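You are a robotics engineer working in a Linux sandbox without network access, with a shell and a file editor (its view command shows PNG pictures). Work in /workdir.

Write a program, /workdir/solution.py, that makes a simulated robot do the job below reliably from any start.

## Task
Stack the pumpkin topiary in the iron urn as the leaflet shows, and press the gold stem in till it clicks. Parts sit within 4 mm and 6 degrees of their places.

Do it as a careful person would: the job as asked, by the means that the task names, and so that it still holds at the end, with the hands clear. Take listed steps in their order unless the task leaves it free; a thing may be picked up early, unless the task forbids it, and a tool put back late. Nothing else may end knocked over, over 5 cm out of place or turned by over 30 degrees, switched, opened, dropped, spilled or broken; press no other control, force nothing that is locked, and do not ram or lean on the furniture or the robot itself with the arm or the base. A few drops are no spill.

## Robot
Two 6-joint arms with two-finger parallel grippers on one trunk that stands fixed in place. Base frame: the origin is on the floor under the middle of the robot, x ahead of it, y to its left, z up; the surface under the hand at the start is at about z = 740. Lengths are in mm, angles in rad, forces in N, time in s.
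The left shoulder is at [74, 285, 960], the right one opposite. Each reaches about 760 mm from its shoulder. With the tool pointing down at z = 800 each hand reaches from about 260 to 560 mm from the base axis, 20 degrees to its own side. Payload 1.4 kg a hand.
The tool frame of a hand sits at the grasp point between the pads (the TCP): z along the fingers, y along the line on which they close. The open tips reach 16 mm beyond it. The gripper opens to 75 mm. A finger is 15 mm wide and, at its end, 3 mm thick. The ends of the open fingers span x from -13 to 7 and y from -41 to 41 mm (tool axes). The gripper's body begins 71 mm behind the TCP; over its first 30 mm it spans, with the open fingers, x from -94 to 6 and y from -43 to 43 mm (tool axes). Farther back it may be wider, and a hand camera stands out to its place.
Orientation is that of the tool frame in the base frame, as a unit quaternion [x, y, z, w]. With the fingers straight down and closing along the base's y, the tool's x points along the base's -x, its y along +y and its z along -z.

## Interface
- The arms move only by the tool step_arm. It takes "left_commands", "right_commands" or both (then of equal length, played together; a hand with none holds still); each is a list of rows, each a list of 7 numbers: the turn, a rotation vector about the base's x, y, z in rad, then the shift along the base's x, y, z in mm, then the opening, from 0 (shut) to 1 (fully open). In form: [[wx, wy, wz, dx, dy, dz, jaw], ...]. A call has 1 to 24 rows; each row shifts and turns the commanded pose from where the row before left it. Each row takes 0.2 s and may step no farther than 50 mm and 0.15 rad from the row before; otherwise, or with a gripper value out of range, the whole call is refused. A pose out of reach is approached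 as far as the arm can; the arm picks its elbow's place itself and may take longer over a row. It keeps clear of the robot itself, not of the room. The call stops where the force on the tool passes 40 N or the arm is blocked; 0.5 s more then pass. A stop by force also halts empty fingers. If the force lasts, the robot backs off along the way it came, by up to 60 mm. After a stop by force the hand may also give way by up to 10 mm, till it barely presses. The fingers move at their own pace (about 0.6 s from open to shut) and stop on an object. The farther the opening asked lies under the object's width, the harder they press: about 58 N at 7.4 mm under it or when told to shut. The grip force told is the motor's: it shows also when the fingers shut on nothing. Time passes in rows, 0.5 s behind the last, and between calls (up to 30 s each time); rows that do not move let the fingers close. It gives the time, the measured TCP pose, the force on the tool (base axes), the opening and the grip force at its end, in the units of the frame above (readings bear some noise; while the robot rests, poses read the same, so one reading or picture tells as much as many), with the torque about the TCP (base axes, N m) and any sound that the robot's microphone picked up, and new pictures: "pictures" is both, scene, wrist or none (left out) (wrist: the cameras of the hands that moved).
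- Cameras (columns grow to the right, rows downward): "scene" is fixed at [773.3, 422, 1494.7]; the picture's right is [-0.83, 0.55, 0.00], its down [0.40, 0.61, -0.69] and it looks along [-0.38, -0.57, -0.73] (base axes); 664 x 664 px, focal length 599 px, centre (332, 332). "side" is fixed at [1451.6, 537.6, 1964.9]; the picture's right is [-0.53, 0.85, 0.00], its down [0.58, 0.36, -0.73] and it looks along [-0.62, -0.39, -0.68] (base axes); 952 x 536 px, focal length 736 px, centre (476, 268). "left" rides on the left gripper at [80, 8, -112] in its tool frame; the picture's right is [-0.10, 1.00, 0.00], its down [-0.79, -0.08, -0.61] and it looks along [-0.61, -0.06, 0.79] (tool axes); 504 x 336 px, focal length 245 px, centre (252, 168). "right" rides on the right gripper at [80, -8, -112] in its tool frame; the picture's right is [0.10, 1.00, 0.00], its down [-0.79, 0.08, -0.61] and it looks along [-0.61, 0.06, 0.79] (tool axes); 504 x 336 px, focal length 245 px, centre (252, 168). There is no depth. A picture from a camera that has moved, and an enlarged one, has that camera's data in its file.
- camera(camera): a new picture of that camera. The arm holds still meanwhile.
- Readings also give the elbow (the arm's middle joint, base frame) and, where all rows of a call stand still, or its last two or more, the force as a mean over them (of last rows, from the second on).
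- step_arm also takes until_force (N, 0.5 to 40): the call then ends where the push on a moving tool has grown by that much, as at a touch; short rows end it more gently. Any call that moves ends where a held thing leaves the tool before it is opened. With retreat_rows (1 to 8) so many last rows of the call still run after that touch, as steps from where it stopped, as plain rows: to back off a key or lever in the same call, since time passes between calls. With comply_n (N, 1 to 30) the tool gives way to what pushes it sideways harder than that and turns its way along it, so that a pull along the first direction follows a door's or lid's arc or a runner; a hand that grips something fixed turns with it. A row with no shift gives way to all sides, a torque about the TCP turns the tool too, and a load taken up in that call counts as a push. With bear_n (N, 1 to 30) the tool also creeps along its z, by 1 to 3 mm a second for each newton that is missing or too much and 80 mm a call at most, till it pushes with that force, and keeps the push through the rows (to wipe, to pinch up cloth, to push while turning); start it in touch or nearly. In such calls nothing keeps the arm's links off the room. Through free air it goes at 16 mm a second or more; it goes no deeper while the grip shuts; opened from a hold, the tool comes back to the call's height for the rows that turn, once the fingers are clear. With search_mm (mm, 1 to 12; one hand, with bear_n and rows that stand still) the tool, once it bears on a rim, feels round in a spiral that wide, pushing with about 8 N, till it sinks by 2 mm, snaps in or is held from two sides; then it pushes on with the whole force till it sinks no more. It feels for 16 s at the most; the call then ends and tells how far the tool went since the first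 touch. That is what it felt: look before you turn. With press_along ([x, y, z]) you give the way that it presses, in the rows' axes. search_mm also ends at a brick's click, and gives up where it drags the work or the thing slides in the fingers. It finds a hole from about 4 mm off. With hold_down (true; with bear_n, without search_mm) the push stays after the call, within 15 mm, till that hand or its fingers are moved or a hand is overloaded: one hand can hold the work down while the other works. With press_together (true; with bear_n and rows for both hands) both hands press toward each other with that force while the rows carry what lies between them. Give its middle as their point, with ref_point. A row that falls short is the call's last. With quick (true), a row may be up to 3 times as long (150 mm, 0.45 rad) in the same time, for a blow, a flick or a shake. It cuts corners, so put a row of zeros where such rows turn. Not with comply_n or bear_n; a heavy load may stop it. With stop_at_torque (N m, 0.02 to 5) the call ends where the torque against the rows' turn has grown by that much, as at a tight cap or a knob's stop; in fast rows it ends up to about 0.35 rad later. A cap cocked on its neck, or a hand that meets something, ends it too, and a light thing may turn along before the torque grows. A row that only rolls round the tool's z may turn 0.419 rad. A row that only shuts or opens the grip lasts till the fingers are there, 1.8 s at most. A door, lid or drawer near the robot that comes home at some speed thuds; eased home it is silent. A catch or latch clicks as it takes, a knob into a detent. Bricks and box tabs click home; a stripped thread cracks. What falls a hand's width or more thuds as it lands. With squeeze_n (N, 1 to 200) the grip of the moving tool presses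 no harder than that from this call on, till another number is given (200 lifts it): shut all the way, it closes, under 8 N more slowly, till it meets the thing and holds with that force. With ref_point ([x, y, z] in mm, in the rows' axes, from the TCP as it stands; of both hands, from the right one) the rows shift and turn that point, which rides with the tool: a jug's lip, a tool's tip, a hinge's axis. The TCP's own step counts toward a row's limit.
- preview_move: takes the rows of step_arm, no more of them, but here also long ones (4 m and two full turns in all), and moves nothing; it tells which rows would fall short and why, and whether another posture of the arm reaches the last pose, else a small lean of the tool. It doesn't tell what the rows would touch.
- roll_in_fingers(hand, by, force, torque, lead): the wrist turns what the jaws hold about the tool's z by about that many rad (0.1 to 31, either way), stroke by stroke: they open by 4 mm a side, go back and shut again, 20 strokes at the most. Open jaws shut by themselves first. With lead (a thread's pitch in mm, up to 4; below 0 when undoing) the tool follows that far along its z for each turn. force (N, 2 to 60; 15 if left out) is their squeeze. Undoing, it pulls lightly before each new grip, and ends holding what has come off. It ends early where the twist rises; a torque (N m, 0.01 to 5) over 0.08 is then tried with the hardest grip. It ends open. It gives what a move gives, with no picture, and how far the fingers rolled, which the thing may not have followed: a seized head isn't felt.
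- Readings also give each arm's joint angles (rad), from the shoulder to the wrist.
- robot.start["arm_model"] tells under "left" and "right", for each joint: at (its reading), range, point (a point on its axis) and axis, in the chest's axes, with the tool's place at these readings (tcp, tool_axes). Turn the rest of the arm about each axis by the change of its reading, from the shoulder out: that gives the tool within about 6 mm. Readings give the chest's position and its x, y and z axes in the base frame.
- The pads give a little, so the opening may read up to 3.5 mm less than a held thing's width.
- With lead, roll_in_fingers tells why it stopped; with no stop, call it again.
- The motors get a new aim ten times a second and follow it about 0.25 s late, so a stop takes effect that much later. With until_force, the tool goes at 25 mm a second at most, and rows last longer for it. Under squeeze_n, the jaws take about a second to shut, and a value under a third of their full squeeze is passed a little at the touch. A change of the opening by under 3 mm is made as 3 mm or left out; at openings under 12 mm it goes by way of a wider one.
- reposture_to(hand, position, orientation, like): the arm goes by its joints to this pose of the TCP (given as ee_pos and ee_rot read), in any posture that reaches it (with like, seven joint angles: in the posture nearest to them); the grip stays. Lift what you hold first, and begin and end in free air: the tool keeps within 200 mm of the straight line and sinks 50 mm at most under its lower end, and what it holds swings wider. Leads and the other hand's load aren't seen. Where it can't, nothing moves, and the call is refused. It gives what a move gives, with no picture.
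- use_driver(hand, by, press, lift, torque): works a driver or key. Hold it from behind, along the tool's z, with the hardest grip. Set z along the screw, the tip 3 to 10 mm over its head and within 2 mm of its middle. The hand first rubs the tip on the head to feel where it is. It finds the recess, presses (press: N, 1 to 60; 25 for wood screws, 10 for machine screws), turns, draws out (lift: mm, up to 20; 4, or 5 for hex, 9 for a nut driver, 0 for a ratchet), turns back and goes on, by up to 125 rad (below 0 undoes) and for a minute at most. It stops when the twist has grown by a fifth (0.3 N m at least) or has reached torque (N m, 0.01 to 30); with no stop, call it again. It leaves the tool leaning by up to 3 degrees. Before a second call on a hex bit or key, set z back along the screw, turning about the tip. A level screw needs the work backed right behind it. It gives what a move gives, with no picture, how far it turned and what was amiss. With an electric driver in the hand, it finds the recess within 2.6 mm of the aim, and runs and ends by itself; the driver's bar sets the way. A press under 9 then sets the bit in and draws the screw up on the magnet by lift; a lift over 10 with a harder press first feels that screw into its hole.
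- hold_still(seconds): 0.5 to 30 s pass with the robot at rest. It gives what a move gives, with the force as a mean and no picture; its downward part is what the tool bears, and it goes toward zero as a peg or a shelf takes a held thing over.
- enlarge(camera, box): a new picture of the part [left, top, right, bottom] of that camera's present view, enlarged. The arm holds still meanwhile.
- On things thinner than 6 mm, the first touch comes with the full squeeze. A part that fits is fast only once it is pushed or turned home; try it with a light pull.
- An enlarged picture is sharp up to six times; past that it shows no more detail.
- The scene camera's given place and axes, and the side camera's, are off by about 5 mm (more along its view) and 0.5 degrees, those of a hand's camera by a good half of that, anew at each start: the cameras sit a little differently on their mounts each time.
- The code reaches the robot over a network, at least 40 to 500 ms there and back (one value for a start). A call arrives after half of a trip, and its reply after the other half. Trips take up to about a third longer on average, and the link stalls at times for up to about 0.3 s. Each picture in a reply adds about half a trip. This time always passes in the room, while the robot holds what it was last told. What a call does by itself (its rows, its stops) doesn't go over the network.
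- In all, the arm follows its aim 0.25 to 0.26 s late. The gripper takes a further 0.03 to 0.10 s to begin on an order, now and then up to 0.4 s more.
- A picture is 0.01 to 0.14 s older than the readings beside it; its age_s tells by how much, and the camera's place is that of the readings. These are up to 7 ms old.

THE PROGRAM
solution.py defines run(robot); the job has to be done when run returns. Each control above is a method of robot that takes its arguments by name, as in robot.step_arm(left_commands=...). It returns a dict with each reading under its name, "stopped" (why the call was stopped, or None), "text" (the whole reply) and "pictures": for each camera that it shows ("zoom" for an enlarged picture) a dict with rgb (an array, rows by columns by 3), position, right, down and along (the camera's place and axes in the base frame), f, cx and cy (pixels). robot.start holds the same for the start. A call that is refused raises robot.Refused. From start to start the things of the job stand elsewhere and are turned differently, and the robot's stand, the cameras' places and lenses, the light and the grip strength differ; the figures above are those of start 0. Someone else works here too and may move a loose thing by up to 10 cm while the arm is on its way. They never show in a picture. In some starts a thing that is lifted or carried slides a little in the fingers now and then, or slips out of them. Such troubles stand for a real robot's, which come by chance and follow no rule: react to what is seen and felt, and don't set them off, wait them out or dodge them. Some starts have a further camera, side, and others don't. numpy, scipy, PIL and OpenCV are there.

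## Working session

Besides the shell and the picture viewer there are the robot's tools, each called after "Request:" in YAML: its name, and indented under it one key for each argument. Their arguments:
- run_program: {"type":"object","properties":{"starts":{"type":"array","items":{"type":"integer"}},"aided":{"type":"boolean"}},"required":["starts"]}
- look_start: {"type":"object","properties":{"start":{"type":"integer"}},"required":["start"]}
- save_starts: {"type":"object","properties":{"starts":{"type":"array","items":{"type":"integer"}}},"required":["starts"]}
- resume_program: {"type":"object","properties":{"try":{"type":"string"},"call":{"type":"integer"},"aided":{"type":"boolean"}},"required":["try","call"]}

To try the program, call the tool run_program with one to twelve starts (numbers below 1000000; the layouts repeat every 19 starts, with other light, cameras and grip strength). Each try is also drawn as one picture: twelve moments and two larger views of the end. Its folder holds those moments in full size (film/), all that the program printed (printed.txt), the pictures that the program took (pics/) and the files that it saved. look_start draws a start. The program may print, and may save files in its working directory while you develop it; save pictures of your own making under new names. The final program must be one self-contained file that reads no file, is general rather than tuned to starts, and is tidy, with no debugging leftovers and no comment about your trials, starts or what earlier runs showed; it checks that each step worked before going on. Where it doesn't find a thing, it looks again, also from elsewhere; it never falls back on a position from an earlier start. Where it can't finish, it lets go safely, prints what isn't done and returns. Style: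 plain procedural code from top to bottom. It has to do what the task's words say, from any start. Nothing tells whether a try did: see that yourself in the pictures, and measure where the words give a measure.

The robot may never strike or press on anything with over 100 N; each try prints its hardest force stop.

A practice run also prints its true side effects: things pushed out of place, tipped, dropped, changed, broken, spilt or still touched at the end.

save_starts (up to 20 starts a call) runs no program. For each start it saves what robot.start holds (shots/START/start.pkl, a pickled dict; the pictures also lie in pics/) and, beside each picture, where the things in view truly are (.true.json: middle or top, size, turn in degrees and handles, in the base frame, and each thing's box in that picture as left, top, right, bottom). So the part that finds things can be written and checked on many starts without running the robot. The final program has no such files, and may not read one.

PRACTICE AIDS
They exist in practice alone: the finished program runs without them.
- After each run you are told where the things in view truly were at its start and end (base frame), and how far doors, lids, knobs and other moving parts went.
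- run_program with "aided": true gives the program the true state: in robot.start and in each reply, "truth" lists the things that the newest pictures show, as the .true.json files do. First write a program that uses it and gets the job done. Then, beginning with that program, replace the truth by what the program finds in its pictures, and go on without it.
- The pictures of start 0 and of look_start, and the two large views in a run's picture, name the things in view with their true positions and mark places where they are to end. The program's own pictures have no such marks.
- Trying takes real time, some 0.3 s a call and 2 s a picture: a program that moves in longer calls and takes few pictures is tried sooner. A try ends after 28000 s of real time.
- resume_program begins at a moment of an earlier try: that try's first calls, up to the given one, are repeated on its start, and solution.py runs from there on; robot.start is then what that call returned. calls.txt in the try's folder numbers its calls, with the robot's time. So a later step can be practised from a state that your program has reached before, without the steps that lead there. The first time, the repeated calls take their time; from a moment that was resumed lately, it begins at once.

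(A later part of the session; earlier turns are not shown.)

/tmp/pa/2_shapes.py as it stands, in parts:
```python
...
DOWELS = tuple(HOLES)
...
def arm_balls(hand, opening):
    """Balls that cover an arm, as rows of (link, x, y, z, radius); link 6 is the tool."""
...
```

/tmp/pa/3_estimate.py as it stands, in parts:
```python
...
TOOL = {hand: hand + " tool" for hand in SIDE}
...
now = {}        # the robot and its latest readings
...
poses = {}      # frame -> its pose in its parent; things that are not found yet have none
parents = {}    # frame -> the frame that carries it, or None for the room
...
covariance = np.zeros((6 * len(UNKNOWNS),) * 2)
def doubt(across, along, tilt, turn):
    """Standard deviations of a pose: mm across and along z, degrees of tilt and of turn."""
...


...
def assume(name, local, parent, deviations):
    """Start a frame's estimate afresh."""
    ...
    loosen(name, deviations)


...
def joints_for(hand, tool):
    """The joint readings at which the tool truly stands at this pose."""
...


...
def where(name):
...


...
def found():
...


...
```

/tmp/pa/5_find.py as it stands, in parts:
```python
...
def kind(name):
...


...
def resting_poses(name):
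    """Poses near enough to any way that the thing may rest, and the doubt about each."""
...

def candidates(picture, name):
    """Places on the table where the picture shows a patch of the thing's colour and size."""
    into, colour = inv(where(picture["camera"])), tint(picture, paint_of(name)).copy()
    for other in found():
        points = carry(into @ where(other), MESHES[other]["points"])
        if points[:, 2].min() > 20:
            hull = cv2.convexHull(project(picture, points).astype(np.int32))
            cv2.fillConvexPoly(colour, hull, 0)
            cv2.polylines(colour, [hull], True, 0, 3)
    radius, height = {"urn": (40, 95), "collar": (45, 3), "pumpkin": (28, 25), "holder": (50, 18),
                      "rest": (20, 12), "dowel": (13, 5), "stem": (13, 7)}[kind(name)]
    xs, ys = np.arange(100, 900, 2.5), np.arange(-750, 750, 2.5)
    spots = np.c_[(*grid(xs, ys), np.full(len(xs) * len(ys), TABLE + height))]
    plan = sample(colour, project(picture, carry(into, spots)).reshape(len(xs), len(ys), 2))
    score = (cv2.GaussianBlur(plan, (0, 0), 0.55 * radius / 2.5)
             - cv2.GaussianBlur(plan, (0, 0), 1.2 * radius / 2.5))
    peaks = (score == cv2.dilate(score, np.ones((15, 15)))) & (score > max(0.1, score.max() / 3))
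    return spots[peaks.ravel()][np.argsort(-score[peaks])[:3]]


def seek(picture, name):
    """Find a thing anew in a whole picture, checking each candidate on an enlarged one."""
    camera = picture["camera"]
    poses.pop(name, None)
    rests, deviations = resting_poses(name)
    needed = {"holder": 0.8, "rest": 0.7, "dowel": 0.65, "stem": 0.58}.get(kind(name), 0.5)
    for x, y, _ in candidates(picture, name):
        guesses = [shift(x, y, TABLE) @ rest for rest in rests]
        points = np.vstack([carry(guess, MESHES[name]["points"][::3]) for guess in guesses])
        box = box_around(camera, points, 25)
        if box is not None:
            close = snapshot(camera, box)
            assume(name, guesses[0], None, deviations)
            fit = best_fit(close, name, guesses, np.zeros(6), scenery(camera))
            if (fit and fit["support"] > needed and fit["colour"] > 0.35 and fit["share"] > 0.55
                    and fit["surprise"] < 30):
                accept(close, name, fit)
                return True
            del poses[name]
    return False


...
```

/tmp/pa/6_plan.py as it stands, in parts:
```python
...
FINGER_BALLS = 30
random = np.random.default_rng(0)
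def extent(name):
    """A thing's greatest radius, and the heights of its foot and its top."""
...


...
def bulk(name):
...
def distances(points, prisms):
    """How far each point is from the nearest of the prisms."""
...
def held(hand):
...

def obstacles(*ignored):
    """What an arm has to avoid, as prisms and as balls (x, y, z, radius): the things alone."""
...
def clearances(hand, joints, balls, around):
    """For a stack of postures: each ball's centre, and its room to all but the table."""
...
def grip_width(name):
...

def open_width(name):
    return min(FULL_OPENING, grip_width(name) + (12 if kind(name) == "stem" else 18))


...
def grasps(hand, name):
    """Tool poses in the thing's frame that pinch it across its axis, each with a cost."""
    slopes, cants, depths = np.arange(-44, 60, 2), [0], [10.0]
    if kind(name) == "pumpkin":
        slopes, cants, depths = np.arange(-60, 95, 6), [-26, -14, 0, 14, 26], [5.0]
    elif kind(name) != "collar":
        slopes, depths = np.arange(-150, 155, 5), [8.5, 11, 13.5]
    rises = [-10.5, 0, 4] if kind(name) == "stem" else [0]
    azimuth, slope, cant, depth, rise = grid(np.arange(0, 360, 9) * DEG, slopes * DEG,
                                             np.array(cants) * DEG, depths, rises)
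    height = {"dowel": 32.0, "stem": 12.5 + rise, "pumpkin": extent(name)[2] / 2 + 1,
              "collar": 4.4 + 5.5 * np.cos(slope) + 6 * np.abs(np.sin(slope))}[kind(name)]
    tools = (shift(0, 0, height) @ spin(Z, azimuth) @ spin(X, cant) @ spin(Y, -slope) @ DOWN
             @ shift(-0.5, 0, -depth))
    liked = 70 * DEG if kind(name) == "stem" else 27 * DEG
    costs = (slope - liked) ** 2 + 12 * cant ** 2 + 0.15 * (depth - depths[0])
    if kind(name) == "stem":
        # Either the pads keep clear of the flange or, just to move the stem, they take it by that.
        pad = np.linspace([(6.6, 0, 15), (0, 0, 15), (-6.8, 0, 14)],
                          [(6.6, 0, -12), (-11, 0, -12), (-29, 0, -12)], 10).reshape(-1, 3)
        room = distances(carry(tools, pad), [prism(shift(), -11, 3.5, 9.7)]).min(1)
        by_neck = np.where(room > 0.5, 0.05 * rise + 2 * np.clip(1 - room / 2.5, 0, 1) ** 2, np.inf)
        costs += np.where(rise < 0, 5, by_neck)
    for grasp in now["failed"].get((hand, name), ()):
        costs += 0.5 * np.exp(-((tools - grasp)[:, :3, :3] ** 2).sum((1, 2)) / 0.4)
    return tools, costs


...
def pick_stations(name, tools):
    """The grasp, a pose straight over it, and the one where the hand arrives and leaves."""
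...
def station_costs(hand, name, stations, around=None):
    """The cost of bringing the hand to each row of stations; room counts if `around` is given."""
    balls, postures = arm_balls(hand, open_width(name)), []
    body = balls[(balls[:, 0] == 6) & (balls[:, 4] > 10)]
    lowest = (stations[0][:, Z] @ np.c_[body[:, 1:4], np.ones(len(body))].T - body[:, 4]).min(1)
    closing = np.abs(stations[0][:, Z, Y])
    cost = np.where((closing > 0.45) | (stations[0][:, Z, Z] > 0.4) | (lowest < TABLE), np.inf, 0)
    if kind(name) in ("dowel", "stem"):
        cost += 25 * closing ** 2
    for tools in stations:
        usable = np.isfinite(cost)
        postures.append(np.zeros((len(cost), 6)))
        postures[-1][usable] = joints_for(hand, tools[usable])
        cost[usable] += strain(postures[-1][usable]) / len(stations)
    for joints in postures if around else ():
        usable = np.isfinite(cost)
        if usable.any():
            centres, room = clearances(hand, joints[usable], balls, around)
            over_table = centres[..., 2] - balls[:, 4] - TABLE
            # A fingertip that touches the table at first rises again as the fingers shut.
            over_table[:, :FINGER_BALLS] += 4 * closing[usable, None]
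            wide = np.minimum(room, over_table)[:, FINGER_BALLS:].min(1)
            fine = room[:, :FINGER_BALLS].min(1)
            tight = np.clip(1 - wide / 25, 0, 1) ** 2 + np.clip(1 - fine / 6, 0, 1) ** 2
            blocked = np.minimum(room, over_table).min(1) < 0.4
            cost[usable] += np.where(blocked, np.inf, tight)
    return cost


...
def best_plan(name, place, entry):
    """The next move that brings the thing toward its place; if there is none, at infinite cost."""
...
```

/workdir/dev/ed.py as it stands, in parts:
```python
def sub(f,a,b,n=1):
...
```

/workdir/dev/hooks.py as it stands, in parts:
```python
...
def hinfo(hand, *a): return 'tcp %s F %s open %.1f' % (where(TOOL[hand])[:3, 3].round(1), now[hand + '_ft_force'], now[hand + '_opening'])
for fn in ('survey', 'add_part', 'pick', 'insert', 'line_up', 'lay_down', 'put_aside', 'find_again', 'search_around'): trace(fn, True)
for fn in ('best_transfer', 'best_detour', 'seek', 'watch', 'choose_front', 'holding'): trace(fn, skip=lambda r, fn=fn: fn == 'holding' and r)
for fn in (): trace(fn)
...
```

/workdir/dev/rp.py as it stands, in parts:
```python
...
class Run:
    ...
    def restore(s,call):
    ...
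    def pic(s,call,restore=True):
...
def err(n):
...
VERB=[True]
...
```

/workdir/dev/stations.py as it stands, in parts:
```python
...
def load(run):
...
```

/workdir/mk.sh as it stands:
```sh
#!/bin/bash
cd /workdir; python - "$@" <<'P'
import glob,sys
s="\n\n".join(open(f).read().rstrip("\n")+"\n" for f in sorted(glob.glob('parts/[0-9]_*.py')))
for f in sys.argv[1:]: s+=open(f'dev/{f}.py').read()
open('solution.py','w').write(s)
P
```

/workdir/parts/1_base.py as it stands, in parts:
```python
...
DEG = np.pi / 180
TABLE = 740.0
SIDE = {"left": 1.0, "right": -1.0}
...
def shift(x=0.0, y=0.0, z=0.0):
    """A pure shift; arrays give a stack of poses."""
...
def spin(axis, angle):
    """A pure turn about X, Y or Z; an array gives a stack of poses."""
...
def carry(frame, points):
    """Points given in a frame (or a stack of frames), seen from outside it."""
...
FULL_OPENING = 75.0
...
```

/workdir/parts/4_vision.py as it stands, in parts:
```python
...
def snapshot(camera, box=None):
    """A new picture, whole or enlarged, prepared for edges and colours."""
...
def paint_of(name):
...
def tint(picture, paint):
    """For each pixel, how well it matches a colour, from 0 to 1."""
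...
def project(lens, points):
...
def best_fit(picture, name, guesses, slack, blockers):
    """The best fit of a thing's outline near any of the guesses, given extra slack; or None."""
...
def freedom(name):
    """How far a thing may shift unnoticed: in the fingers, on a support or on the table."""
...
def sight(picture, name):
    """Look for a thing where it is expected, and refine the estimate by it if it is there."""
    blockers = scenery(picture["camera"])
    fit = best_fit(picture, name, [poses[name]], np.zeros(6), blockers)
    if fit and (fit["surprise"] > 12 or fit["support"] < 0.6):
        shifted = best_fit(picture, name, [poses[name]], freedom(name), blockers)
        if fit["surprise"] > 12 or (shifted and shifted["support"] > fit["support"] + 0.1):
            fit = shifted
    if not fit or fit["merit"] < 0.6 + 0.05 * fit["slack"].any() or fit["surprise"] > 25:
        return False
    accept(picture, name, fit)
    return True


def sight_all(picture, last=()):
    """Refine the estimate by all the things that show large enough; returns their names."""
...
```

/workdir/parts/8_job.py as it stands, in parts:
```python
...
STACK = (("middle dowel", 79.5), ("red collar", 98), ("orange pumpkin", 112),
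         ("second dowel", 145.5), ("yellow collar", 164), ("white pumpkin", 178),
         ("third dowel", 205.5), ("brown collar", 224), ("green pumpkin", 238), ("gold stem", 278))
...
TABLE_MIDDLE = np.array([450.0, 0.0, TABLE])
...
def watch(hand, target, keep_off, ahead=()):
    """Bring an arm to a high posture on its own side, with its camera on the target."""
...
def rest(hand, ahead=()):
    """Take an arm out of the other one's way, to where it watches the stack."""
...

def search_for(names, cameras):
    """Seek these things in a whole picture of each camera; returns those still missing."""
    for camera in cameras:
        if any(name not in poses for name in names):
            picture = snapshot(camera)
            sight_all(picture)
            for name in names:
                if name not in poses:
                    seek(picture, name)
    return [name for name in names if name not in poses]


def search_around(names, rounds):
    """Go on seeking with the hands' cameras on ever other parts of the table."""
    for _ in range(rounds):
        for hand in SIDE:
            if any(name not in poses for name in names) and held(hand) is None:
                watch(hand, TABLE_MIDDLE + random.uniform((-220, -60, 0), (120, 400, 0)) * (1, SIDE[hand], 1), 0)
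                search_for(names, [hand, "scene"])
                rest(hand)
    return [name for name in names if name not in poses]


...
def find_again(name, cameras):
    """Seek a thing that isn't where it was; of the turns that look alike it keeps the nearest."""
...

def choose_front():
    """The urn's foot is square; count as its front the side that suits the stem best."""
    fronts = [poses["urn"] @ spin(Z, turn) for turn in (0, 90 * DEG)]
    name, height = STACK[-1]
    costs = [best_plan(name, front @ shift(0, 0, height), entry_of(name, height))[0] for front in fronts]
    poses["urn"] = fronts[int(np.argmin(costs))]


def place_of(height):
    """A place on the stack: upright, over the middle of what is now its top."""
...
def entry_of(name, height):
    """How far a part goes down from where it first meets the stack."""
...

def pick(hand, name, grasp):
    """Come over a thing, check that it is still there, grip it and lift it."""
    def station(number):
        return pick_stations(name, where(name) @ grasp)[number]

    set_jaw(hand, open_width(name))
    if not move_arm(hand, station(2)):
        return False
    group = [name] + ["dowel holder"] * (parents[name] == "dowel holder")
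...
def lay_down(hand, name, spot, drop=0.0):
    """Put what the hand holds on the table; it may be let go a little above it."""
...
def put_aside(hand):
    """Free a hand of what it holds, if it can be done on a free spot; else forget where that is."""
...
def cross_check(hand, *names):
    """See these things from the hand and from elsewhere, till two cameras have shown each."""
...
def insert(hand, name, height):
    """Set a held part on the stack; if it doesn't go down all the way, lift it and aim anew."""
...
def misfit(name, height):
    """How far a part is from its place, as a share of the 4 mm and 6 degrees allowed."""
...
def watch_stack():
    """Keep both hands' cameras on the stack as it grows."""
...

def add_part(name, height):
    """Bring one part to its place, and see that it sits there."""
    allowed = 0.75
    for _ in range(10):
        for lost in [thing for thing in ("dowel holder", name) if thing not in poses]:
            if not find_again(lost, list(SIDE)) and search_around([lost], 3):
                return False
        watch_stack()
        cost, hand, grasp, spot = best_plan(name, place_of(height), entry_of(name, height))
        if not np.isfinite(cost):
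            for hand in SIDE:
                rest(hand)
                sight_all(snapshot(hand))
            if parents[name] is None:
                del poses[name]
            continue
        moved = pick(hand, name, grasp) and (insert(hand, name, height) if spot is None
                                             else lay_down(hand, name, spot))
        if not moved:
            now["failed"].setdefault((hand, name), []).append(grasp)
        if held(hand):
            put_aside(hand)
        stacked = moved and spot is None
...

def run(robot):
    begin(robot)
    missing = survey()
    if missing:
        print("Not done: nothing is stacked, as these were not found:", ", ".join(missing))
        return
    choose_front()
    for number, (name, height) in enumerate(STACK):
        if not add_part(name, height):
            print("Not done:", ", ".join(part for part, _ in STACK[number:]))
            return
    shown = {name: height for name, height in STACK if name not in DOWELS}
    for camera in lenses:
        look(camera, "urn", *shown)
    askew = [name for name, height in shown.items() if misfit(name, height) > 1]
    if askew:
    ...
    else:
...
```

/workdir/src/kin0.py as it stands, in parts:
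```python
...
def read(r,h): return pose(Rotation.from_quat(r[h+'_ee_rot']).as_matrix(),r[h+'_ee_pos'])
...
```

View /workdir/v/a.png

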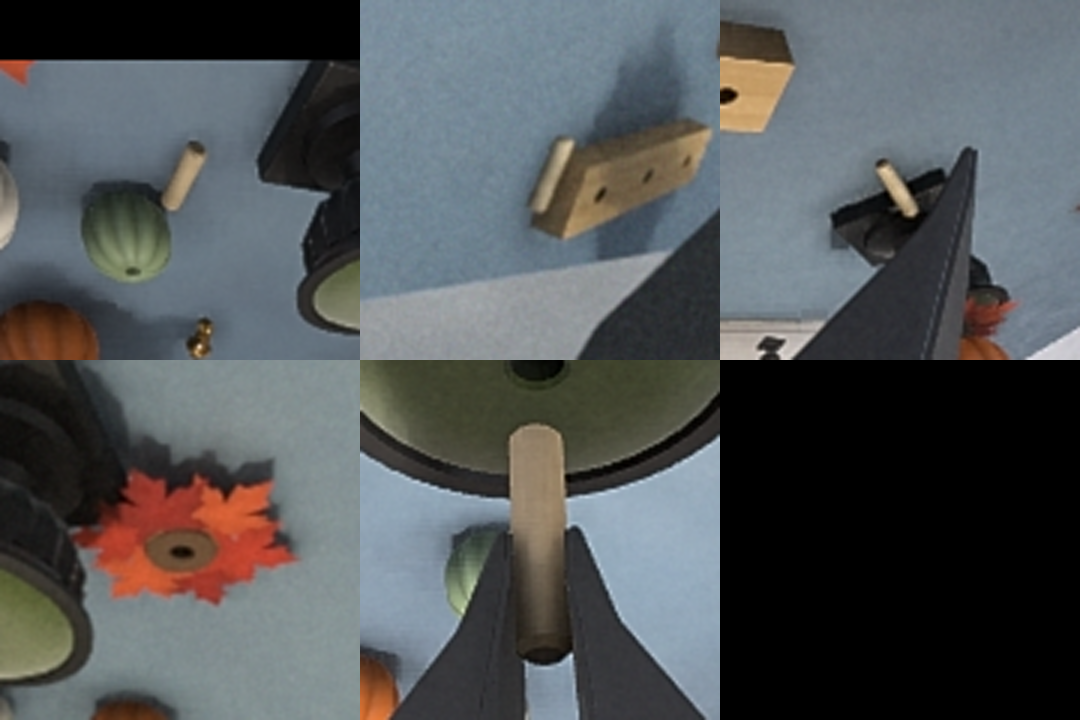

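```bash
cd /workdir && cat > /tmp/t3.py <<'E'
exec(open('/workdir/dev/rp.py').read())
for run,n in (('025_start79','middle dowel'),('025_start86','third dowel'),('025_start88','second dowel')):
    R=Run(run)
    c=[c for c in sorted(R.S) if n in R.S[c]['poses'] and R.S[c]['parents'][n] is None][-1]
    R.restore(c); print(run,c,where(n)[:3,3],where(n)[:3,2],err(n))
    P=carry(where(n),[(0,0,z) for z in (0,12,24,35,47)])
    for o in found():
        d=distances(P,bulk(o))
        if o!=n and d.min()<70: print('   ',o,where(o)[:2,3],d)
    for flip in (0,1):
        if flip: poses[n]=poses[n]@shift(0,0,47)@spin(X,np.pi)
        for hand in SIDE:
            tools,costs=grasps(hand,n)
            rough=station_costs(hand,n,pick_stations(n,where(n)@tools))
            u=np.isfinite(rough)
            full=station_costs(hand,n,pick_stations(n,where(n)@tools[u]),obstacles(n)) if u.any() else np.array([np.inf])
            print('  flip',flip,hand,len(tools),u.sum(),np.isfinite(full).sum(),full.min())
E
python /tmp/t3.py
```

```text
025_start79 124 [555.54 -30.67 744.91] [-0.08 -1.   -0.  ] e[-1.3  2.9 -0.1] t90/90
    urn [632.07   5.18] [32.76 34.45 39.78 46.88 56.08]
    red collar [452.18  39.93] [66.22 72.59 79.71 86.8  95.06]
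    green pumpkin [529.6  -90.55] [41.85 30.64 19.85 10.68  2.36]
  flip 0 left 7320 84 0 inf
  flip 0 right 7320 168 0 inf
  flip 1 left 7320 96 0 inf
  flip 1 right 7320 146 0 inf
025_start86 446 [ 317.55 -178.32  744.91] [0.99 0.16 0.  ] e[ 7.7 -3.5 -0.1] t89/90
    dowel holder [ 348.27 -261.37] [ 8.19  6.95  5.7   4.96 14.26]
  flip 0 left 7320 176 0 inf
  flip 0 right 7320 246 0 inf
  flip 1 left 7320 190 0 inf
  flip 1 right 7320 245 0 inf
025_start88 315 [556.65  21.33 744.9 ] [ 0.81  0.58 -0.  ] e[ 6.8 -2.  -0.1] t90/90
    urn [522.82  82.17] [19.61 14.67 11.67 17.68 27.7 ]
    leaflet [600.   0.] [34.2  25.19 16.32  8.62  0.48]
  flip 0 left 7320 115 0 inf
  flip 0 right 7320 73 0 inf
  flip 1 left 7320 127 0 inf
  flip 1 right 7320 77 0 inf
```

```bash
cd /workdir && cat > /tmp/t3.py <<'E'
exec(open('/workdir/dev/rp.py').read())
for run,n in (('025_start79','middle dowel'),('025_start86','third dowel'),('025_start88','second dowel')):
    R=Run(run)
    c=[c for c in sorted(R.S) if n in R.S[c]['poses'] and R.S[c]['parents'][n] is None][-1]
    R.restore(c); print(run,c,where(n)[:3,3],where(n)[:3,2],err(n))
    for flip in (0,1):
        if flip: poses[n]=poses[n]@shift(0,0,47)@spin(X,np.pi)
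        for hand in SIDE:
            tools,costs=grasps(hand,n)
            rough=station_costs(hand,n,pick_stations(n,where(n)@tools))
            u=np.isfinite(rough)
            if not u.any(): continue
            balls=arm_balls(hand,open_width(n))
            rooms=[]
            for s in pick_stations(n,where(n)@tools[u]):
                j=joints_for(hand,s); cen,room=clearances(hand,j,balls,obstacles(n))
                ot=cen[...,2]-balls[:,4]-TABLE; ot[:,:30]+=4*np.abs(s[:,2,1])[:,None]
                rooms.append(np.concatenate([room,ot],1))
            rooms=np.stack(rooms,1); m=rooms.min((1,2)); i=m.argmax(); st,b=np.unravel_index(rooms[i].argmin(),rooms[i].shape)
            T=where(n)@tools[u][i]
            print('  flip',flip,hand,'room %.1f'%m[i],'station',st,'ball',balls[b%len(balls)],'table' if b>=len(balls) else '', 'toolz',T[:3,2],'toolx',T[:3,0])
E
python /tmp/t3.py
```

```text
025_start79 124 [555.54 -30.67 744.91] [-0.08 -1.   -0.  ] e[-1.3  2.9 -0.1] t90/90
  flip 0 left room -0.9 station 0 ball [ 6.  -3.5 15.3 13.5  1.8] table toolz [ 0.3  -0.11 -0.95] toolx [-0.11 -0.99  0.08]
  flip 0 right room -0.4 station 0 ball [ 6.  -3.5 15.3 13.5  1.8] table toolz [ 0.31 -0.02 -0.95] toolx [-0.08 -1.   -0.  ]
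  flip 1 left room -0.6 station 0 ball [ 6.   5.  15.3 13.5  1.8] table toolz [ 0.31 -0.02 -0.95] toolx [-0.08 -1.   -0.  ]
  flip 1 right room -0.4 station 0 ball [ 6.  -3.5 15.3 13.5  1.8] table toolz [ 0.31 -0.02 -0.95] toolx [-0.08 -1.   -0.  ]
025_start86 446 [ 317.55 -178.32  744.91] [0.99 0.16 0.  ] e[ 7.7 -3.5 -0.1] t89/90
  flip 0 left room -1.8 station 0 ball [  6.    5.  -15.3  13.5   1.8]  toolz [-0.21 -0.34 -0.92] toolx [-0.97 -0.08  0.25]
  flip 0 right room -1.8 station 0 ball [  6.    5.  -15.3  13.5   1.8]  toolz [-0.21 -0.34 -0.92] toolx [-0.97 -0.08  0.25]
  flip 1 left room -2.6 station 0 ball [ 6.  -5.  16.6  2.   3. ]  toolz [-0.12 -0.33 -0.94] toolx [ 0.98  0.11 -0.16]
  flip 1 right room -2.9 station 0 ball [  6.   -5.  -16.6   2.    3. ]  toolz [ 0.22 -0.27 -0.94] toolx [-0.96 -0.21 -0.17]
025_start88 315 [556.65  21.33 744.9 ] [ 0.81  0.58 -0.  ] e[ 6.8 -2.  -0.1] t90/90
  flip 0 left room -16.4 station 1 ball [  6. -12. -28. -82.  22.]  toolz [ 0.47  0.33 -0.82] toolx [0.67 0.48 0.57]
  flip 0 right room -8.1 station 1 ball [  6.  -33.   27.9 -56.   16. ]  toolz [ 0.39  0.57 -0.73] toolx [-0.74 -0.28 -0.61]
  flip 1 left room -10.3 station 1 ball [  6. -12. -28. -82.  22.]  toolz [ 0.47  0.33 -0.82] toolx [0.67 0.48 0.57]
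  flip 1 right room -6.5 station 1 ball [  6.  -33.   27.9 -56.   16. ]  toolz [ 0.51  0.61 -0.61] toolx [-0.66 -0.18 -0.73]
```

```bash
cd /workdir && cp -r parts /tmp/parts_v25 && cat dev/reg.py dev/sk.py && cat > /tmp/e1.py <<'E'
exec(open('dev/ed.py').read())
sub('4_vision','''            fit = shifted
    if not fit or''','''            fit = shifted
    if fit and fit["support"] < 0.78 and parents[name] in TOOL.values():
        lower_down = inv(where(parents[name])) @ shift(0, 0, [-6, -12, -18, -24]) @ where(name)
        slid = best_fit(picture, name, lower_down, freedom(name), blockers)
        if slid and slid["support"] > fit["support"] + 0.13 and slid["surprise"] < 12:
            fit = slid
    if not fit or''')
E
cat dev/ed.py
```

```text
"""replay each picture from its recorded state; count accepted sightings and their error against the urn-relative truth"""
import os; os.environ['OMP_NUM_THREADS']=os.environ['OPENBLAS_NUM_THREADS']='1'
import sys
exec(open('/workdir/dev/rp.py').read().replace('/workdir/parts',sys.argv[1])); VERB[0]=None
import time,collections
def e3(n):
    T = now.get('truth') or []; T = T['things'] if isinstance(T, dict) else T
    ts = [t for t in T if TN.get(t['name'], t['name']) == ('dowel' if n in DOWELS else n)]
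    return min((middle(n)-t['centre'] for t in ts),key=norm) if ts else None
C=collections.Counter();E=collections.defaultdict(list);t0=time.process_time()
for run in sys.argv[2:]:
    R=Run(run)
    for c in sorted(R.S):
        if 'area_pts' not in R.S[c]: continue
        p=R.pic(c); ref=e3('urn') if 'urn' in poses else None
        for n in sight_all(p):
            k=kind(n)+('H' if parents[n] in TOOL.values() else 'S' if parents[n] else 'T');C[k]+=1
            e=e3(n); ref=e3('urn') if 'urn' in poses else None
            if e is not None and ref is not None and parents[n] not in (None,'dowel holder'): E[k].append(norm(e-ref))
print('%.0fs'%(time.process_time()-t0),' '.join('%s %d'%(k,C[k])+('(%.1f/%.1f)'%tuple(np.percentile(E[k],[50,97])) if E[k] else '') for k in sorted(C)))
exec(open('/workdir/dev/lib.py').read())
out=[]
_a=accept
def accept(p,n,f):
    if n=='dowel holder': out.append(round(f['support'],2))
    _a(p,n,f)
for s in STARTS:
    begin(Fake(load_start(s)));pic=snapshot('scene')
    miss=[n for n in ON_TABLE if not seek(pic,n)]
    bad=[]
    for t in shot_truth(s):
        n=tname(t)
        if n in poses and n!='leaflet':
            e=norm(where(n)[:2,3]-t['centre'][:2])
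            if e>25: bad.append((n,round(e)))
    if bad or 'dowel holder' in miss: print(s,miss,bad)
print(np.array(out))
def sub(f,a,b,n=1):
    s=open('/workdir/parts/'+f).read(); assert s.count(a)==n,(f,a,s.count(a)); open('/workdir/parts/'+f,'w').write(s.replace(a,b))
```

```bash
cd /workdir && cat > /tmp/e1.py <<'E'
exec(open('dev/ed.py').read())
sub('4_vision.py','''            fit = shifted
    if not fit or''','''            fit = shifted
    if fit and fit["support"] < 0.78 and parents[name] in TOOL.values():
        lower_down = inv(where(parents[name])) @ shift(0, 0, [-6, -12, -18, -24]) @ where(name)
        slid = best_fit(picture, name, lower_down, freedom(name), blockers)
        if slid and slid["support"] > fit["support"] + 0.13 and slid["surprise"] < 12:
            fit = slid
    if not fit or''')
sub('5_find.py','''def candidates(''','''def propped_poses(name):
    """The same for a thing that has fallen so that it leans on another one."""
    toward = np.arange(0, 360, 60) * DEG
    tilts = shift(0, 0, 7) @ spin(Z, toward) @ spin(Y, 18 * DEG) @ spin(Z, -toward)
    return [tilt @ rest for rest in resting_poses(name)[0] for tilt in tilts], doubt(15, 4, 10, 12)


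def candidates(''')
sub('5_find.py','def seek(picture, name):','def seek(picture, name, ways=resting_poses):')
sub('5_find.py','rests, deviations = resting_poses(name)','rests, deviations = ways(name)')
sub('6_plan.py','''    return min(FULL_OPENING, grip_width(name) + (12 if kind(name) == "stem" else 18))''',
'''    margin = 12 if kind(name) == "stem" else 9 if lying_dowel(name) else 18
    return min(FULL_OPENING, grip_width(name) + margin)''')
sub('6_plan.py','''def open_width(name):''','''def lying_dowel(name):
    return name in DOWELS and parents[name] is None


def open_width(name):''')
sub('6_plan.py','''rises = [-10.5, 0, 4] if kind(name) == "stem" else [0]''','''rises = [-10.5, 0, 4] if kind(name) == "stem" else [0, 7] if lying_dowel(name) else [0]''')
sub('6_plan.py','''height = {"dowel": 32.0, "stem"''','''height = {"dowel": 32 + rise, "stem"''')
sub('6_plan.py','''12 * cant ** 2 + 0.15 * (depth - depths[0])''','''12 * cant ** 2 + 0.15 * (depth - depths[0]) + 0.05 * rise''')
sub('6_plan.py','''np.where(room > 0.5, 0.05 * rise + 2 * np.clip''','''np.where(room > 0.5, 2 * np.clip''')
sub('6_plan.py','''np.where(rise < 0, 5, by_neck)''','''np.where(rise < 0, 5.5, by_neck)''')
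sub('6_plan.py','''    if parents[name] is None:
        rests.append''','''    if kind(name) == "stem" and parents[name] is None:
        rests.append''')
sub('8_job.py','def search_for(names, cameras):','def search_for(names, cameras, ways=resting_poses):')
sub('8_job.py','''                if name not in poses:
                    seek(picture, name)
    return''','''                if name not in poses:
                    seek(picture, name, ways)
    return''')
sub('8_job.py','def search_around(names, rounds):','def search_around(names, rounds, ways=resting_poses):')
sub('8_job.py','''                watch(hand, TABLE_MIDDLE + random.uniform((-220, -60, 0), (120, 400, 0)) * (1, SIDE[hand], 1), 0)
                search_for(names, [hand, "scene"])''','''                aside = random.uniform((-220, -60, 0), (120, 400, 0)) * (1, SIDE[hand], 1)
                watch(hand, TABLE_MIDDLE + aside, 0)
                search_for(names, [hand, "scene"], ways)''')
sub('8_job.py','''def choose_front():
    """The urn's foot is square; count as its front the side that suits the stem best."""
    fronts = [poses["urn"] @ spin(Z, turn) for turn in (0, 90 * DEG)]
    name, height = STACK[-1]
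    costs = [best_plan(name, front @ shift(0, 0, height), entry_of(name, height))[0] for front in fronts]
    poses["urn"] = fronts[int(np.argmin(costs))]


''','')
sub('8_job.py','''def pick(hand, name, grasp):''','''def plan_either_way(name, height, thing, turn):
    """Plan for a part with a thing in two poses that look alike; the thing keeps the better."""
    plans = []
    for frame in (poses[thing], poses[thing] @ turn):
        poses[thing] = frame
        plans.append((best_plan(name, place_of(height), entry_of(name, height)), frame))
    plan, poses[thing] = min(plans, key=lambda entry: entry[0][0])
    return plan


def pick(hand, name, grasp):''')
sub('8_job.py','''    choose_front()
''','''    # The urn's foot is square: count as its front the side that suits the stem best.
    plan_either_way(*STACK[-1], "urn", spin(Z, 90 * DEG))
''')
s=open('parts/8_job.py').read()
a=s.index('def add_part('); b=s.index('def run(robot)')
s=s[:a]+'''def recover(name, height):
    """Seek a lost part: lying on the table, fallen into its place, or leaning on something."""
    if find_again(name, list(SIDE)):
        return True
    assume(name, shift(0, 0, height), "urn", doubt(1, 2, 3, 15))
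    if cross_check("left", name)[name] > 1:
        return True
    del poses[name]
    return not search_around([name], 2) or not search_around([name], 4, propped_poses)


def move_part(name, height):
    """Take a part to its place, or to where it can be taken better; True if it was stacked."""
    watch_stack()
    if lying_dowel(name):
        plan = plan_either_way(name, height, name, shift(0, 0, extent(name)[2]) @ spin(X, np.pi))
    else:
        plan = best_plan(name, place_of(height), entry_of(name, height))
    cost, hand, grasp, spot = plan
    if not np.isfinite(cost):
        for hand in SIDE:
            rest(hand)
            sight_all(snapshot(hand))
        if parents[name] is None:
            del poses[name]
        return False
    moved = pick(hand, name, grasp) and (insert(hand, name, height) if spot is None
                                         else lay_down(hand, name, spot))
    if not moved:
        now["failed"].setdefault((hand, name), []).append(grasp)
    if held(hand):
        put_aside(hand)
    stacked = moved and spot is None
    unseen = stacked and not cross_check(hand, name)[name]
    rest(hand)
    if unseen and kind(name) != "stem" and not cross_check(hand, name)[name]:
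        del poses[name]
    return stacked


def add_part(name, height):
    """Bring one part to its place, and see that it sits there."""
    allowed, stem = 0.75, kind(name) == "stem"
    for _ in range(12):
        if "dowel holder" not in poses and not find_again("dowel holder", list(SIDE)):
            search_around(["dowel holder"], 3)
        if name not in found() and not recover(name, height):
            return False
        if parents[name] == "urn" and not stem:
            if misfit(name, height) < allowed:
                return True
            allowed = min(allowed + 0.15, 1)
        if move_part(name, height) and stem:
            return True
    return False


'''+s[b:]
open('parts/8_job.py','w').write(s)
E
python /tmp/e1.py && sed -i "s/'find_again', 'search_around'): trace/'find_again', 'search_around', 'recover'): trace/; s/'watch', 'choose_front', /'watch', /" dev/hooks.py && cat > /tmp/t3.py <<'E'
exec(open('/workdir/dev/rp.py').read())
import time
for run,n in (('025_start79','middle dowel'),('025_start86','third dowel'),('025_start88','second dowel')):
    R=Run(run)
    c=[c for c in sorted(R.S) if n in R.S[c]['poses'] and R.S[c]['parents'][n] is None][-1]
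    R.restore(c); t=time.time()
    h=dict(STACK)[n]
    plan=plan_either_way(n,h,n,shift(0,0,47)@spin(X,np.pi))
    print(run,plan[0],plan[1],plan[3] is not None,time.time()-t)
R=Run('025_start83'); VERB[0]=None; n='third dowel'
cs=sorted(R.S)
for c in cs[-42:]:
    st=R.S[c]
    if n in st['poses'] or abs(st['f']-st['lenses'][st['camera']]['f'])>1: continue
    p=R.pic(c)
    class Z_:
        def enlarge(s,camera,box):
            l,t,r,b=box; k=p['size'][0]/(r-l)
            return {"text":"","pictures":{"zoom":dict(rgb=cv2.resize(p['rgb'][t:b,l:r],None,fx=k,fy=k,interpolation=cv2.INTER_CUBIC),f=p['f']*k,cx=(p['centre'][0]-l)*k,cy=(p['centre'][1]-t)*k)}}
    now['robot']=Z_(); t=time.time()
    cand=candidates(p,n)
    r=seek(p,n,propped_poses); print(c,p['camera'],cand[:,:2].tolist(),r,err(n),'%.1f'%(time.time()-t))
E
python /tmp/t3.py
```

```text
025_start79 5.058135159435787 left True 19.209248065948486
025_start86 inf None False 42.01567530632019
025_start88 inf None False 47.92212438583374
333 left [[200.0, 272.5], [202.5, 162.5], [162.5, 160.0]] False  1.4
337 scene [[207.5, 127.5], [140.0, 282.5], [205.0, 350.0]] False  1.5
343 right [[190.0, -382.5]] False  0.5
345 scene [[207.5, 130.0], [140.0, 282.5], [180.0, 87.5]] False  1.5
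351 left [[200.0, 215.0], [172.5, 217.5], [200.0, 337.5]] False  1.6
355 scene [[140.0, 282.5], [207.5, 125.0], [205.0, 87.5]] False  1.7
361 right [[202.5, -290.0]] False  0.6
363 scene [[140.0, 282.5], [180.0, 87.5], [207.5, 130.0]] False  1.6
369 left [[205.0, 262.5], [185.0, 202.5]] False  1.1
372 scene [[140.0, 282.5], [205.0, 350.0], [207.5, 420.0]] False  1.8
378 right [] False  0.0
380 scene [[137.5, 280.0], [177.5, 85.0], [207.5, 127.5]] False  1.8
```

```bash
cd /workdir && cat > /tmp/t4.py <<'E'
exec(open('/workdir/dev/rp.py').read())
R=Run('025_start83'); VERB[0]=None; n='third dowel'
ims=[]
for c in (337,378):
    p=R.pic(c); im=p['rgb'].copy()
    for x in range(100,901,100):
        for y in range(-700,701,100):
            q=carry(inv(where(p['camera'])),[(x,y,740)])[0]
            if q[2]>20:
                u,v=project(p,q); cv2.circle(im,(int(u),int(v)),2,(255,0,0) if x==200 else (0,255,0),-1)
    t=np.repeat((tint(p,'wood')*255).astype(np.uint8)[...,None],3,2)
    im=np.vstack([im,t]) if c==378 else im
    ims.append(np.pad(im,((0,672-len(im)),(0,0),(0,0))))
Image.fromarray(np.hstack(ims)).save('/workdir/v/a.png')
E
python /tmp/t4.py
```

```text
(no output)
```

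View /workdir/v/a.png

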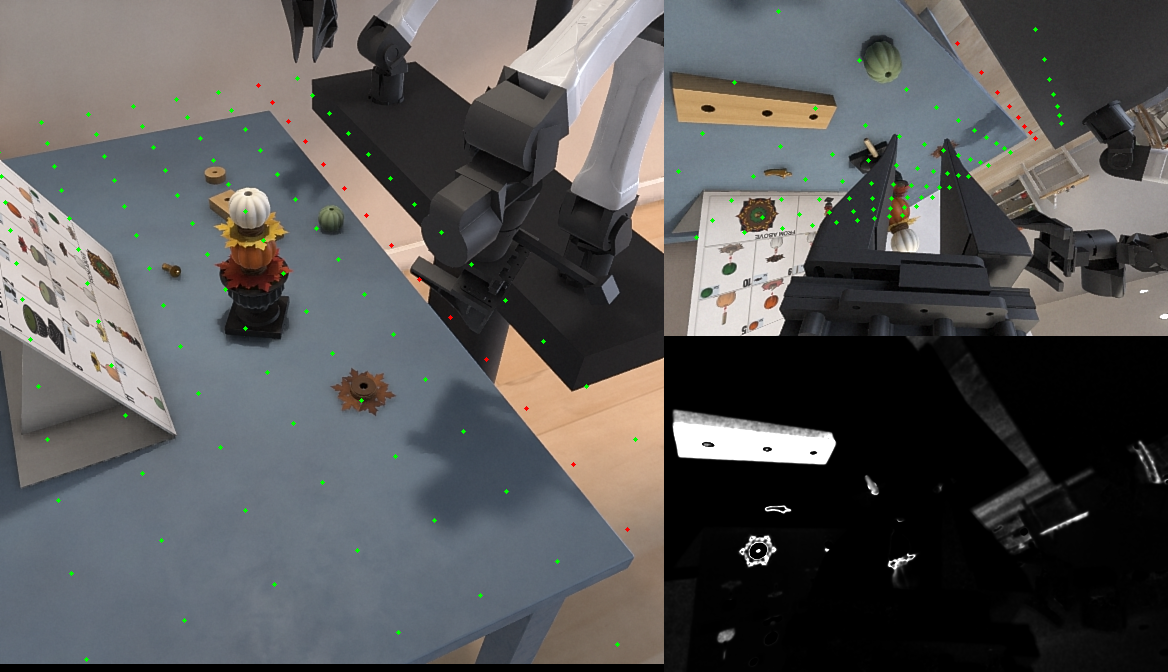

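```bash
cd /workdir && cat > /tmp/e1.py <<'E'
exec(open('dev/ed.py').read())
sub('5_find.py','''        if points[:, 2].min() > 20:
            hull''','''        if points[:, 2].min() > 20 and (other != "urn" or paint_of(name) == "green"):
            hull''')
sub('5_find.py','''np.argsort(-score[peaks])[:3]]''','''np.argsort(-score[peaks])[:3 if radius > 15 else 8]]''')
E
python /tmp/e1.py; sed -i 's/^for run,n in .*/for run,n in ():/' /tmp/t3.py; python /tmp/t3.py | cut -c1-200; cat > /tmp/t5.py <<'E'
exec(open('/workdir/dev/rp.py').read())
for run,n in (('025_start86','third dowel'),):
    R=Run(run)
    c=[c for c in sorted(R.S) if n in R.S[c]['poses'] and R.S[c]['parents'][n] is None][-1]
    R.restore(c); print(run,c,where(n)[:3,3],where(n)[:3,2],err(n),err('dowel holder'))
    for flip in (0,1):
        if flip: poses[n]=poses[n]@shift(0,0,47)@spin(X,np.pi)
        for hand in SIDE:
            tools,costs=grasps(hand,n)
            rough=station_costs(hand,n,pick_stations(n,where(n)@tools))
            u=np.isfinite(rough)
            if not u.any(): continue
            balls=arm_balls(hand,open_width(n))
            rooms=[]
            for s in pick_stations(n,where(n)@tools[u]):
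                j=joints_for(hand,s); cen,room=clearances(hand,j,balls,obstacles(n))
                ot=cen[...,2]-balls[:,4]-TABLE; ot[:,:30]+=4*np.abs(s[:,2,1])[:,None]
                rooms.append(np.concatenate([room,ot],1))
            rooms=np.stack(rooms,1); m=rooms.min((1,2)); i=m.argmax(); st,b=np.unravel_index(rooms[i].argmin(),rooms[i].shape)
            T=where(n)@tools[u][i]
            print('  flip',flip,hand,'room %.1f'%m[i],'station',st,'ball',balls[b%len(balls)],'table' if b>=len(balls) else '', 'toolz',T[:3,2],'toolx',T[:3,0])
E
python /tmp/t5.py
```

```text
333 left [[200.0, 272.5], [202.5, 162.5], [162.5, 160.0], [442.5, 27.5]] False  2.0
337 scene [[207.5, 127.5], [140.0, 282.5], [205.0, 350.0], [207.5, 420.0], [137.5, 342.5], [207.5, 532.5], [447.5, 650.0], [207.5, 472.5]] False  4.1
343 right [[190.0, -382.5]] False  0.5
345 scene [[207.5, 130.0], [140.0, 282.5], [180.0, 87.5], [205.0, 350.0], [137.5, 342.5], [207.5, 422.5], [207.5, 385.0], [207.5, 532.5]] False  4.1
351 left [[200.0, 215.0], [172.5, 217.5], [200.0, 337.5], [172.5, 330.0]] False  1.8
355 scene [[140.0, 282.5], [207.5, 125.0], [205.0, 87.5], [180.0, 87.5], [205.0, 350.0], [207.5, 420.0], [147.5, 342.5], [207.5, 535.0]] False  3.6
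361 right [[455.0, 75.0], [475.0, 110.0], [202.5, -290.0]] False  1.0
363 scene [[140.0, 282.5], [180.0, 87.5], [207.5, 130.0], [207.5, 87.5], [205.0, 350.0], [137.5, 340.0], [207.5, 422.5], [207.5, 532.5]] False  4.2
369 left [[205.0, 262.5], [185.0, 202.5], [447.5, 25.0]] False  1.5
372 scene [[140.0, 282.5], [205.0, 350.0], [207.5, 420.0], [137.5, 340.0], [207.5, 532.5], [447.5, 650.0], [207.5, 477.5], [137.5, 385.0]] False  4.6
378 right [[475.0, 90.0], [457.5, 65.0]] False  0.5
380 scene [[137.5, 280.0], [177.5, 85.0], [207.5, 127.5], [207.5, 87.5], [205.0, 350.0], [207.5, 440.0], [207.5, 532.5], [450.0, 650.0]] False  4.3
025_start86 446 [ 317.55 -178.32  744.91] [0.99 0.16 0.  ] e[ 7.7 -3.5 -0.1] t89/90 e[ 7.3 -3.3 -0.2] t0/0
  flip 0 left room -0.9 station 0 ball [ 6.  -3.5 10.8 13.5  1.8]  toolz [-0.21 -0.34 -0.92] toolx [ 0.97  0.08 -0.25]
  flip 0 right room -1.1 station 0 ball [  6.    5.  -10.8  13.5   1.8]  toolz [-0.54  0.18 -0.82] toolx [-0.83 -0.29  0.48]
  flip 1 left room -3.0 station 0 ball [  6.  -15.   12.1   0.    3. ]  toolz [ 0.42  0.07 -0.91] toolx [0.89 0.15 0.42]
  flip 1 right room -3.0 station 0 ball [  6.   -5.  -12.1   2.    3. ]  toolz [-0.54  0.18 -0.82] toolx [-0.83 -0.29  0.48]
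```

```bash
cd /workdir && cat dev/mks.sh; ls dev; cat > /tmp/e1.py <<'E'
exec(open('dev/ed.py').read())
sub('6_plan.py','''            blocked = np.minimum(room, over_table).min(1) < 0.4
''','''            # A dowel that has rolled against something can't be had without brushing that.
            room[:, :FINGER_BALLS] += 2 * lying_dowel(name)
            blocked = np.minimum(room, over_table).min(1) < 0.4
''')
sub('6_plan.py','np.clip(1 - fine / 6, 0, 1) ** 2','np.maximum(1 - fine / 6, 0) ** 2')
E
python /tmp/e1.py; for r in 83 86 79 94 84; do echo $r $(grep -E " pic " runs/025_start$r/out.txt | awk '{print $1, $3, $4}' | awk -v t=$(case $r in 83) echo 419;; 86) echo 412;; 79) echo 103;; 94) echo 85;; 84) echo 317;; esac) '$1>=t' | head -2); done
```

```text
#!/bin/bash
cd /workdir; ./mk.sh xs; python - "$1" <<'Q'
import sys
s=open('solution.py').read().replace('EXPERIMENT',sys.argv[1].replace('\n','\n    ')); open('solution.py','w').write(s)
Q
P.json
ST.pkl
a1.py
a2.py
a3.py
a4.py
am.py
anom.py
c1.py
col.pkl
drop.py
ed.py
f1.py
f2.py
f3.py
f4.py
fr2.py
fr3.py
fric.py
g1.py
g2.py
g3.py
g4.py
geo.py
hooks.py
lg.sh
lib.py
ls.py
ls2.py
m.py
mks.sh
mkx.sh
o1.txt
o2.txt
o4.txt
o8.txt
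p1.py
p2.py
ps.py
r1.py
r2.py
r3.py
r4.py
reg.py
rp.py
s1.py
s2.py
sf.py
shape.py
sk.py
slides.py
st_006_start4.pkl
st_006_start8.pkl
stations.py
stem.sh
sum.py
t1.py
t2.py
t3.py
t4.py
t5.py
t6.py
vw.py
xp.py
xq.py
xr.py
xs.py
83 419.9 313 left 419.9 314 right
86 412.0 352 left 412.0 353 right
79 103.1 77 left 103.1 78 left
94 85.8 54 left 85.8 55 left
84 317.5 195 right 317.5 196 left
```

```bash
cd /workdir && cat dev/xs.py; head -c 600 runs/025_start83/calls.txt; sed -n '311,315p' runs/025_start83/calls.txt | cut -c1-100
```

```text
import pickle
np.set_printoptions(precision=1, suppress=True, linewidth=220)
def restore(robot, run, call):
    st = [s for s in pickle.load(open(f'/workdir/runs/{run}/states.pkl', 'rb')) if s['call'] == call][0]
    for t, k in ((poses, 'poses'), (parents, 'parents'), (errors, 'errors'), (lenses, 'lenses')):
        t.clear(); t.update(st[k])
    covariance[:] = 0; covariance[np.triu_indices(len(covariance))] = st['cov']; covariance[:] += np.triu(covariance, 1).T
    now.update(st['now'], robot=robot); now['area'] = ConvexHull(st['area_pts'])
_send = send
def send(hand, steps, **k):
    b, q = read_pose(hand), read_joints(hand); r = _send(hand, steps, **k)
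    print('cmd', sum(steps) * [1, 1, 1, 57, 57, 57], 'got', gap(b, read_pose(hand)) * [1, 1, 1, 57, 57, 57], 'dq', (read_joints(hand) - q) * 1000, 'F', now[hand + '_ft_force'])
    return r
def run(robot):
    EXPERIMENT
1 0.1 s camera
2 0.5 s camera
3 0.8 s camera
4 1.1 s camera
5 2.3 s enlarge
6 2.8 s enlarge
7 3.2 s enlarge
8 3.7 s enlarge
9 4.1 s enlarge
10 4.6 s enlarge
11 5.0 s enlarge
12 5.5 s enlarge
13 6.1 s enlarge
14 11.4 s step_arm
15 15.8 s step_arm
16 18.0 s step_arm
17 18.2 s camera
18 21.0 s step_arm
19 24.4 s step_arm
20 24.6 s camera
21 28.1 s step_arm
22 28.3 s camera
23 28.8 s enlarge
24 35.5 s step_arm
25 38.0 s step_arm
26 38.2 s enlarge
27 40.1 s step_arm
28 41.0 s step_arm
29 41.2 s enlarge
30 42.9 s step_arm
31 43.8 s step_arm
32 44.7 s step_arm
33 45.6 s step_arm
34 47.7 s step_arm
35311 416.3 s step_arm
312 419.9 s step_arm
313 420.1 s camera
314 420.6 s camera
315 421.0 s camera
```

```bash
cd /workdir && cat > dev/auto.py <<'E'

import glob
def _run(robot):
    for f in sorted(glob.glob('/workdir/runs/0*/states.pkl'))[::-1][:40]:
        S = pickle.load(open(f, 'rb'))
        m = [s for s in S if abs(s['now']['time'] - robot.start['time']) < 1.0 and np.allclose(s['now']['left_ee_pos'], robot.start['left_ee_pos'], atol=0.3) and np.allclose(s['now']['right_ee_pos'], robot.start['right_ee_pos'], atol=0.3)]
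        if m: break
    st = m[0]
    for t, k in ((poses, 'poses'), (parents, 'parents'), (errors, 'errors'), (lenses, 'lenses')):
        t.clear(); t.update(st[k])
    covariance[:] = 0; covariance[np.triu_indices(len(covariance))] = st['cov']; covariance[:] += np.triu(covariance, 1).T
    now.update(st['now'], robot=robot); now['area'] = ConvexHull(st['area_pts'])
    todo = [(n, h) for n, h in STACK if not (n in poses and parents[n] == 'urn')]
    for hand in SIDE:
        if held(hand): print('insert', insert(hand, held(hand), dict(STACK)[held(hand)])); rest(hand)
    print(f, st['call'], todo[0], add_part(*todo[0]))
E
./mk.sh hooks auto
```

```text
(no output)
```

Request:
resume_program:
  try: "025_start83"
  call: 313
  aided: true

```text
start 83: the program ran to its end; ended at 981 s after 192 calls; force stops 0; side effects: none; picture: runs/026_start83/film.png
truly, at the start (base frame, mm): iron topiary urn middle [469.0, 87.0, 789.0], turned 150.0 degrees; dowel middle [390.0, -115.0, 769.0], turned -73.0 degrees; red leaf collar middle [593.0, 408.0, 747.0], turned 56.0 degrees; large orange stacking pumpkin middle [577.0, -284.0, 766.0], turned -99.0 degrees; dowel middle [406.0, -168.0, 769.0], turned -73.0 degrees; yellow leaf collar middle [392.0, 431.0, 747.0], turned 160.0 degrees; medium white stacking pumpkin middle [326.0, 18.0, 763.0], turned -53.0 degrees; dowel middle [422.0, -220.0, 769.0], turned -73.0 degrees; brown leaf collar middle [386.0, 285.0, 747.0], turned -35.0 degrees; small green stacking pumpkin middle [269.0, -91.0, 760.0], turned -11.0 degrees; gold stem middle [563.0, -77.0, 748.0], turned 5.0 degrees; stem rest middle [410.0, -330.0, 748.0], turned -90.0 degrees; dowel holder middle [406.0, -168.0, 751.0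], turned -73.0 degrees
truly, at the end (base frame, mm): iron topiary urn middle [469.0, 87.0, 789.0], turned 150.0 degrees; dowel middle [432.0, 41.0, 754.0], turned -23.0 degrees; red leaf collar middle [470.0, 88.0, 845.0], turned 30.0 degrees; large orange stacking pumpkin middle [469.0, 88.0, 878.0], turned -64.0 degrees; yellow leaf collar middle [469.0, 87.0, 911.0], turned 150.0 degrees; medium white stacking pumpkin middle [469.0, 88.0, 941.0], turned -29.0 degrees; brown leaf collar middle [386.0, 285.0, 747.0], turned -35.0 degrees; small green stacking pumpkin middle [269.0, -91.0, 760.0], turned -11.0 degrees; gold stem middle [563.0, -77.0, 748.0], turned 5.0 degrees; dowel holder middle [403.0, -166.0, 751.0], turned -73.0 degrees; stem rest middle [410.0, -330.0, 748.0], turned -90.0 degrees
/workdir/runs/025_start83/states.pkl 313 ('third dowel', 205.5) False
```

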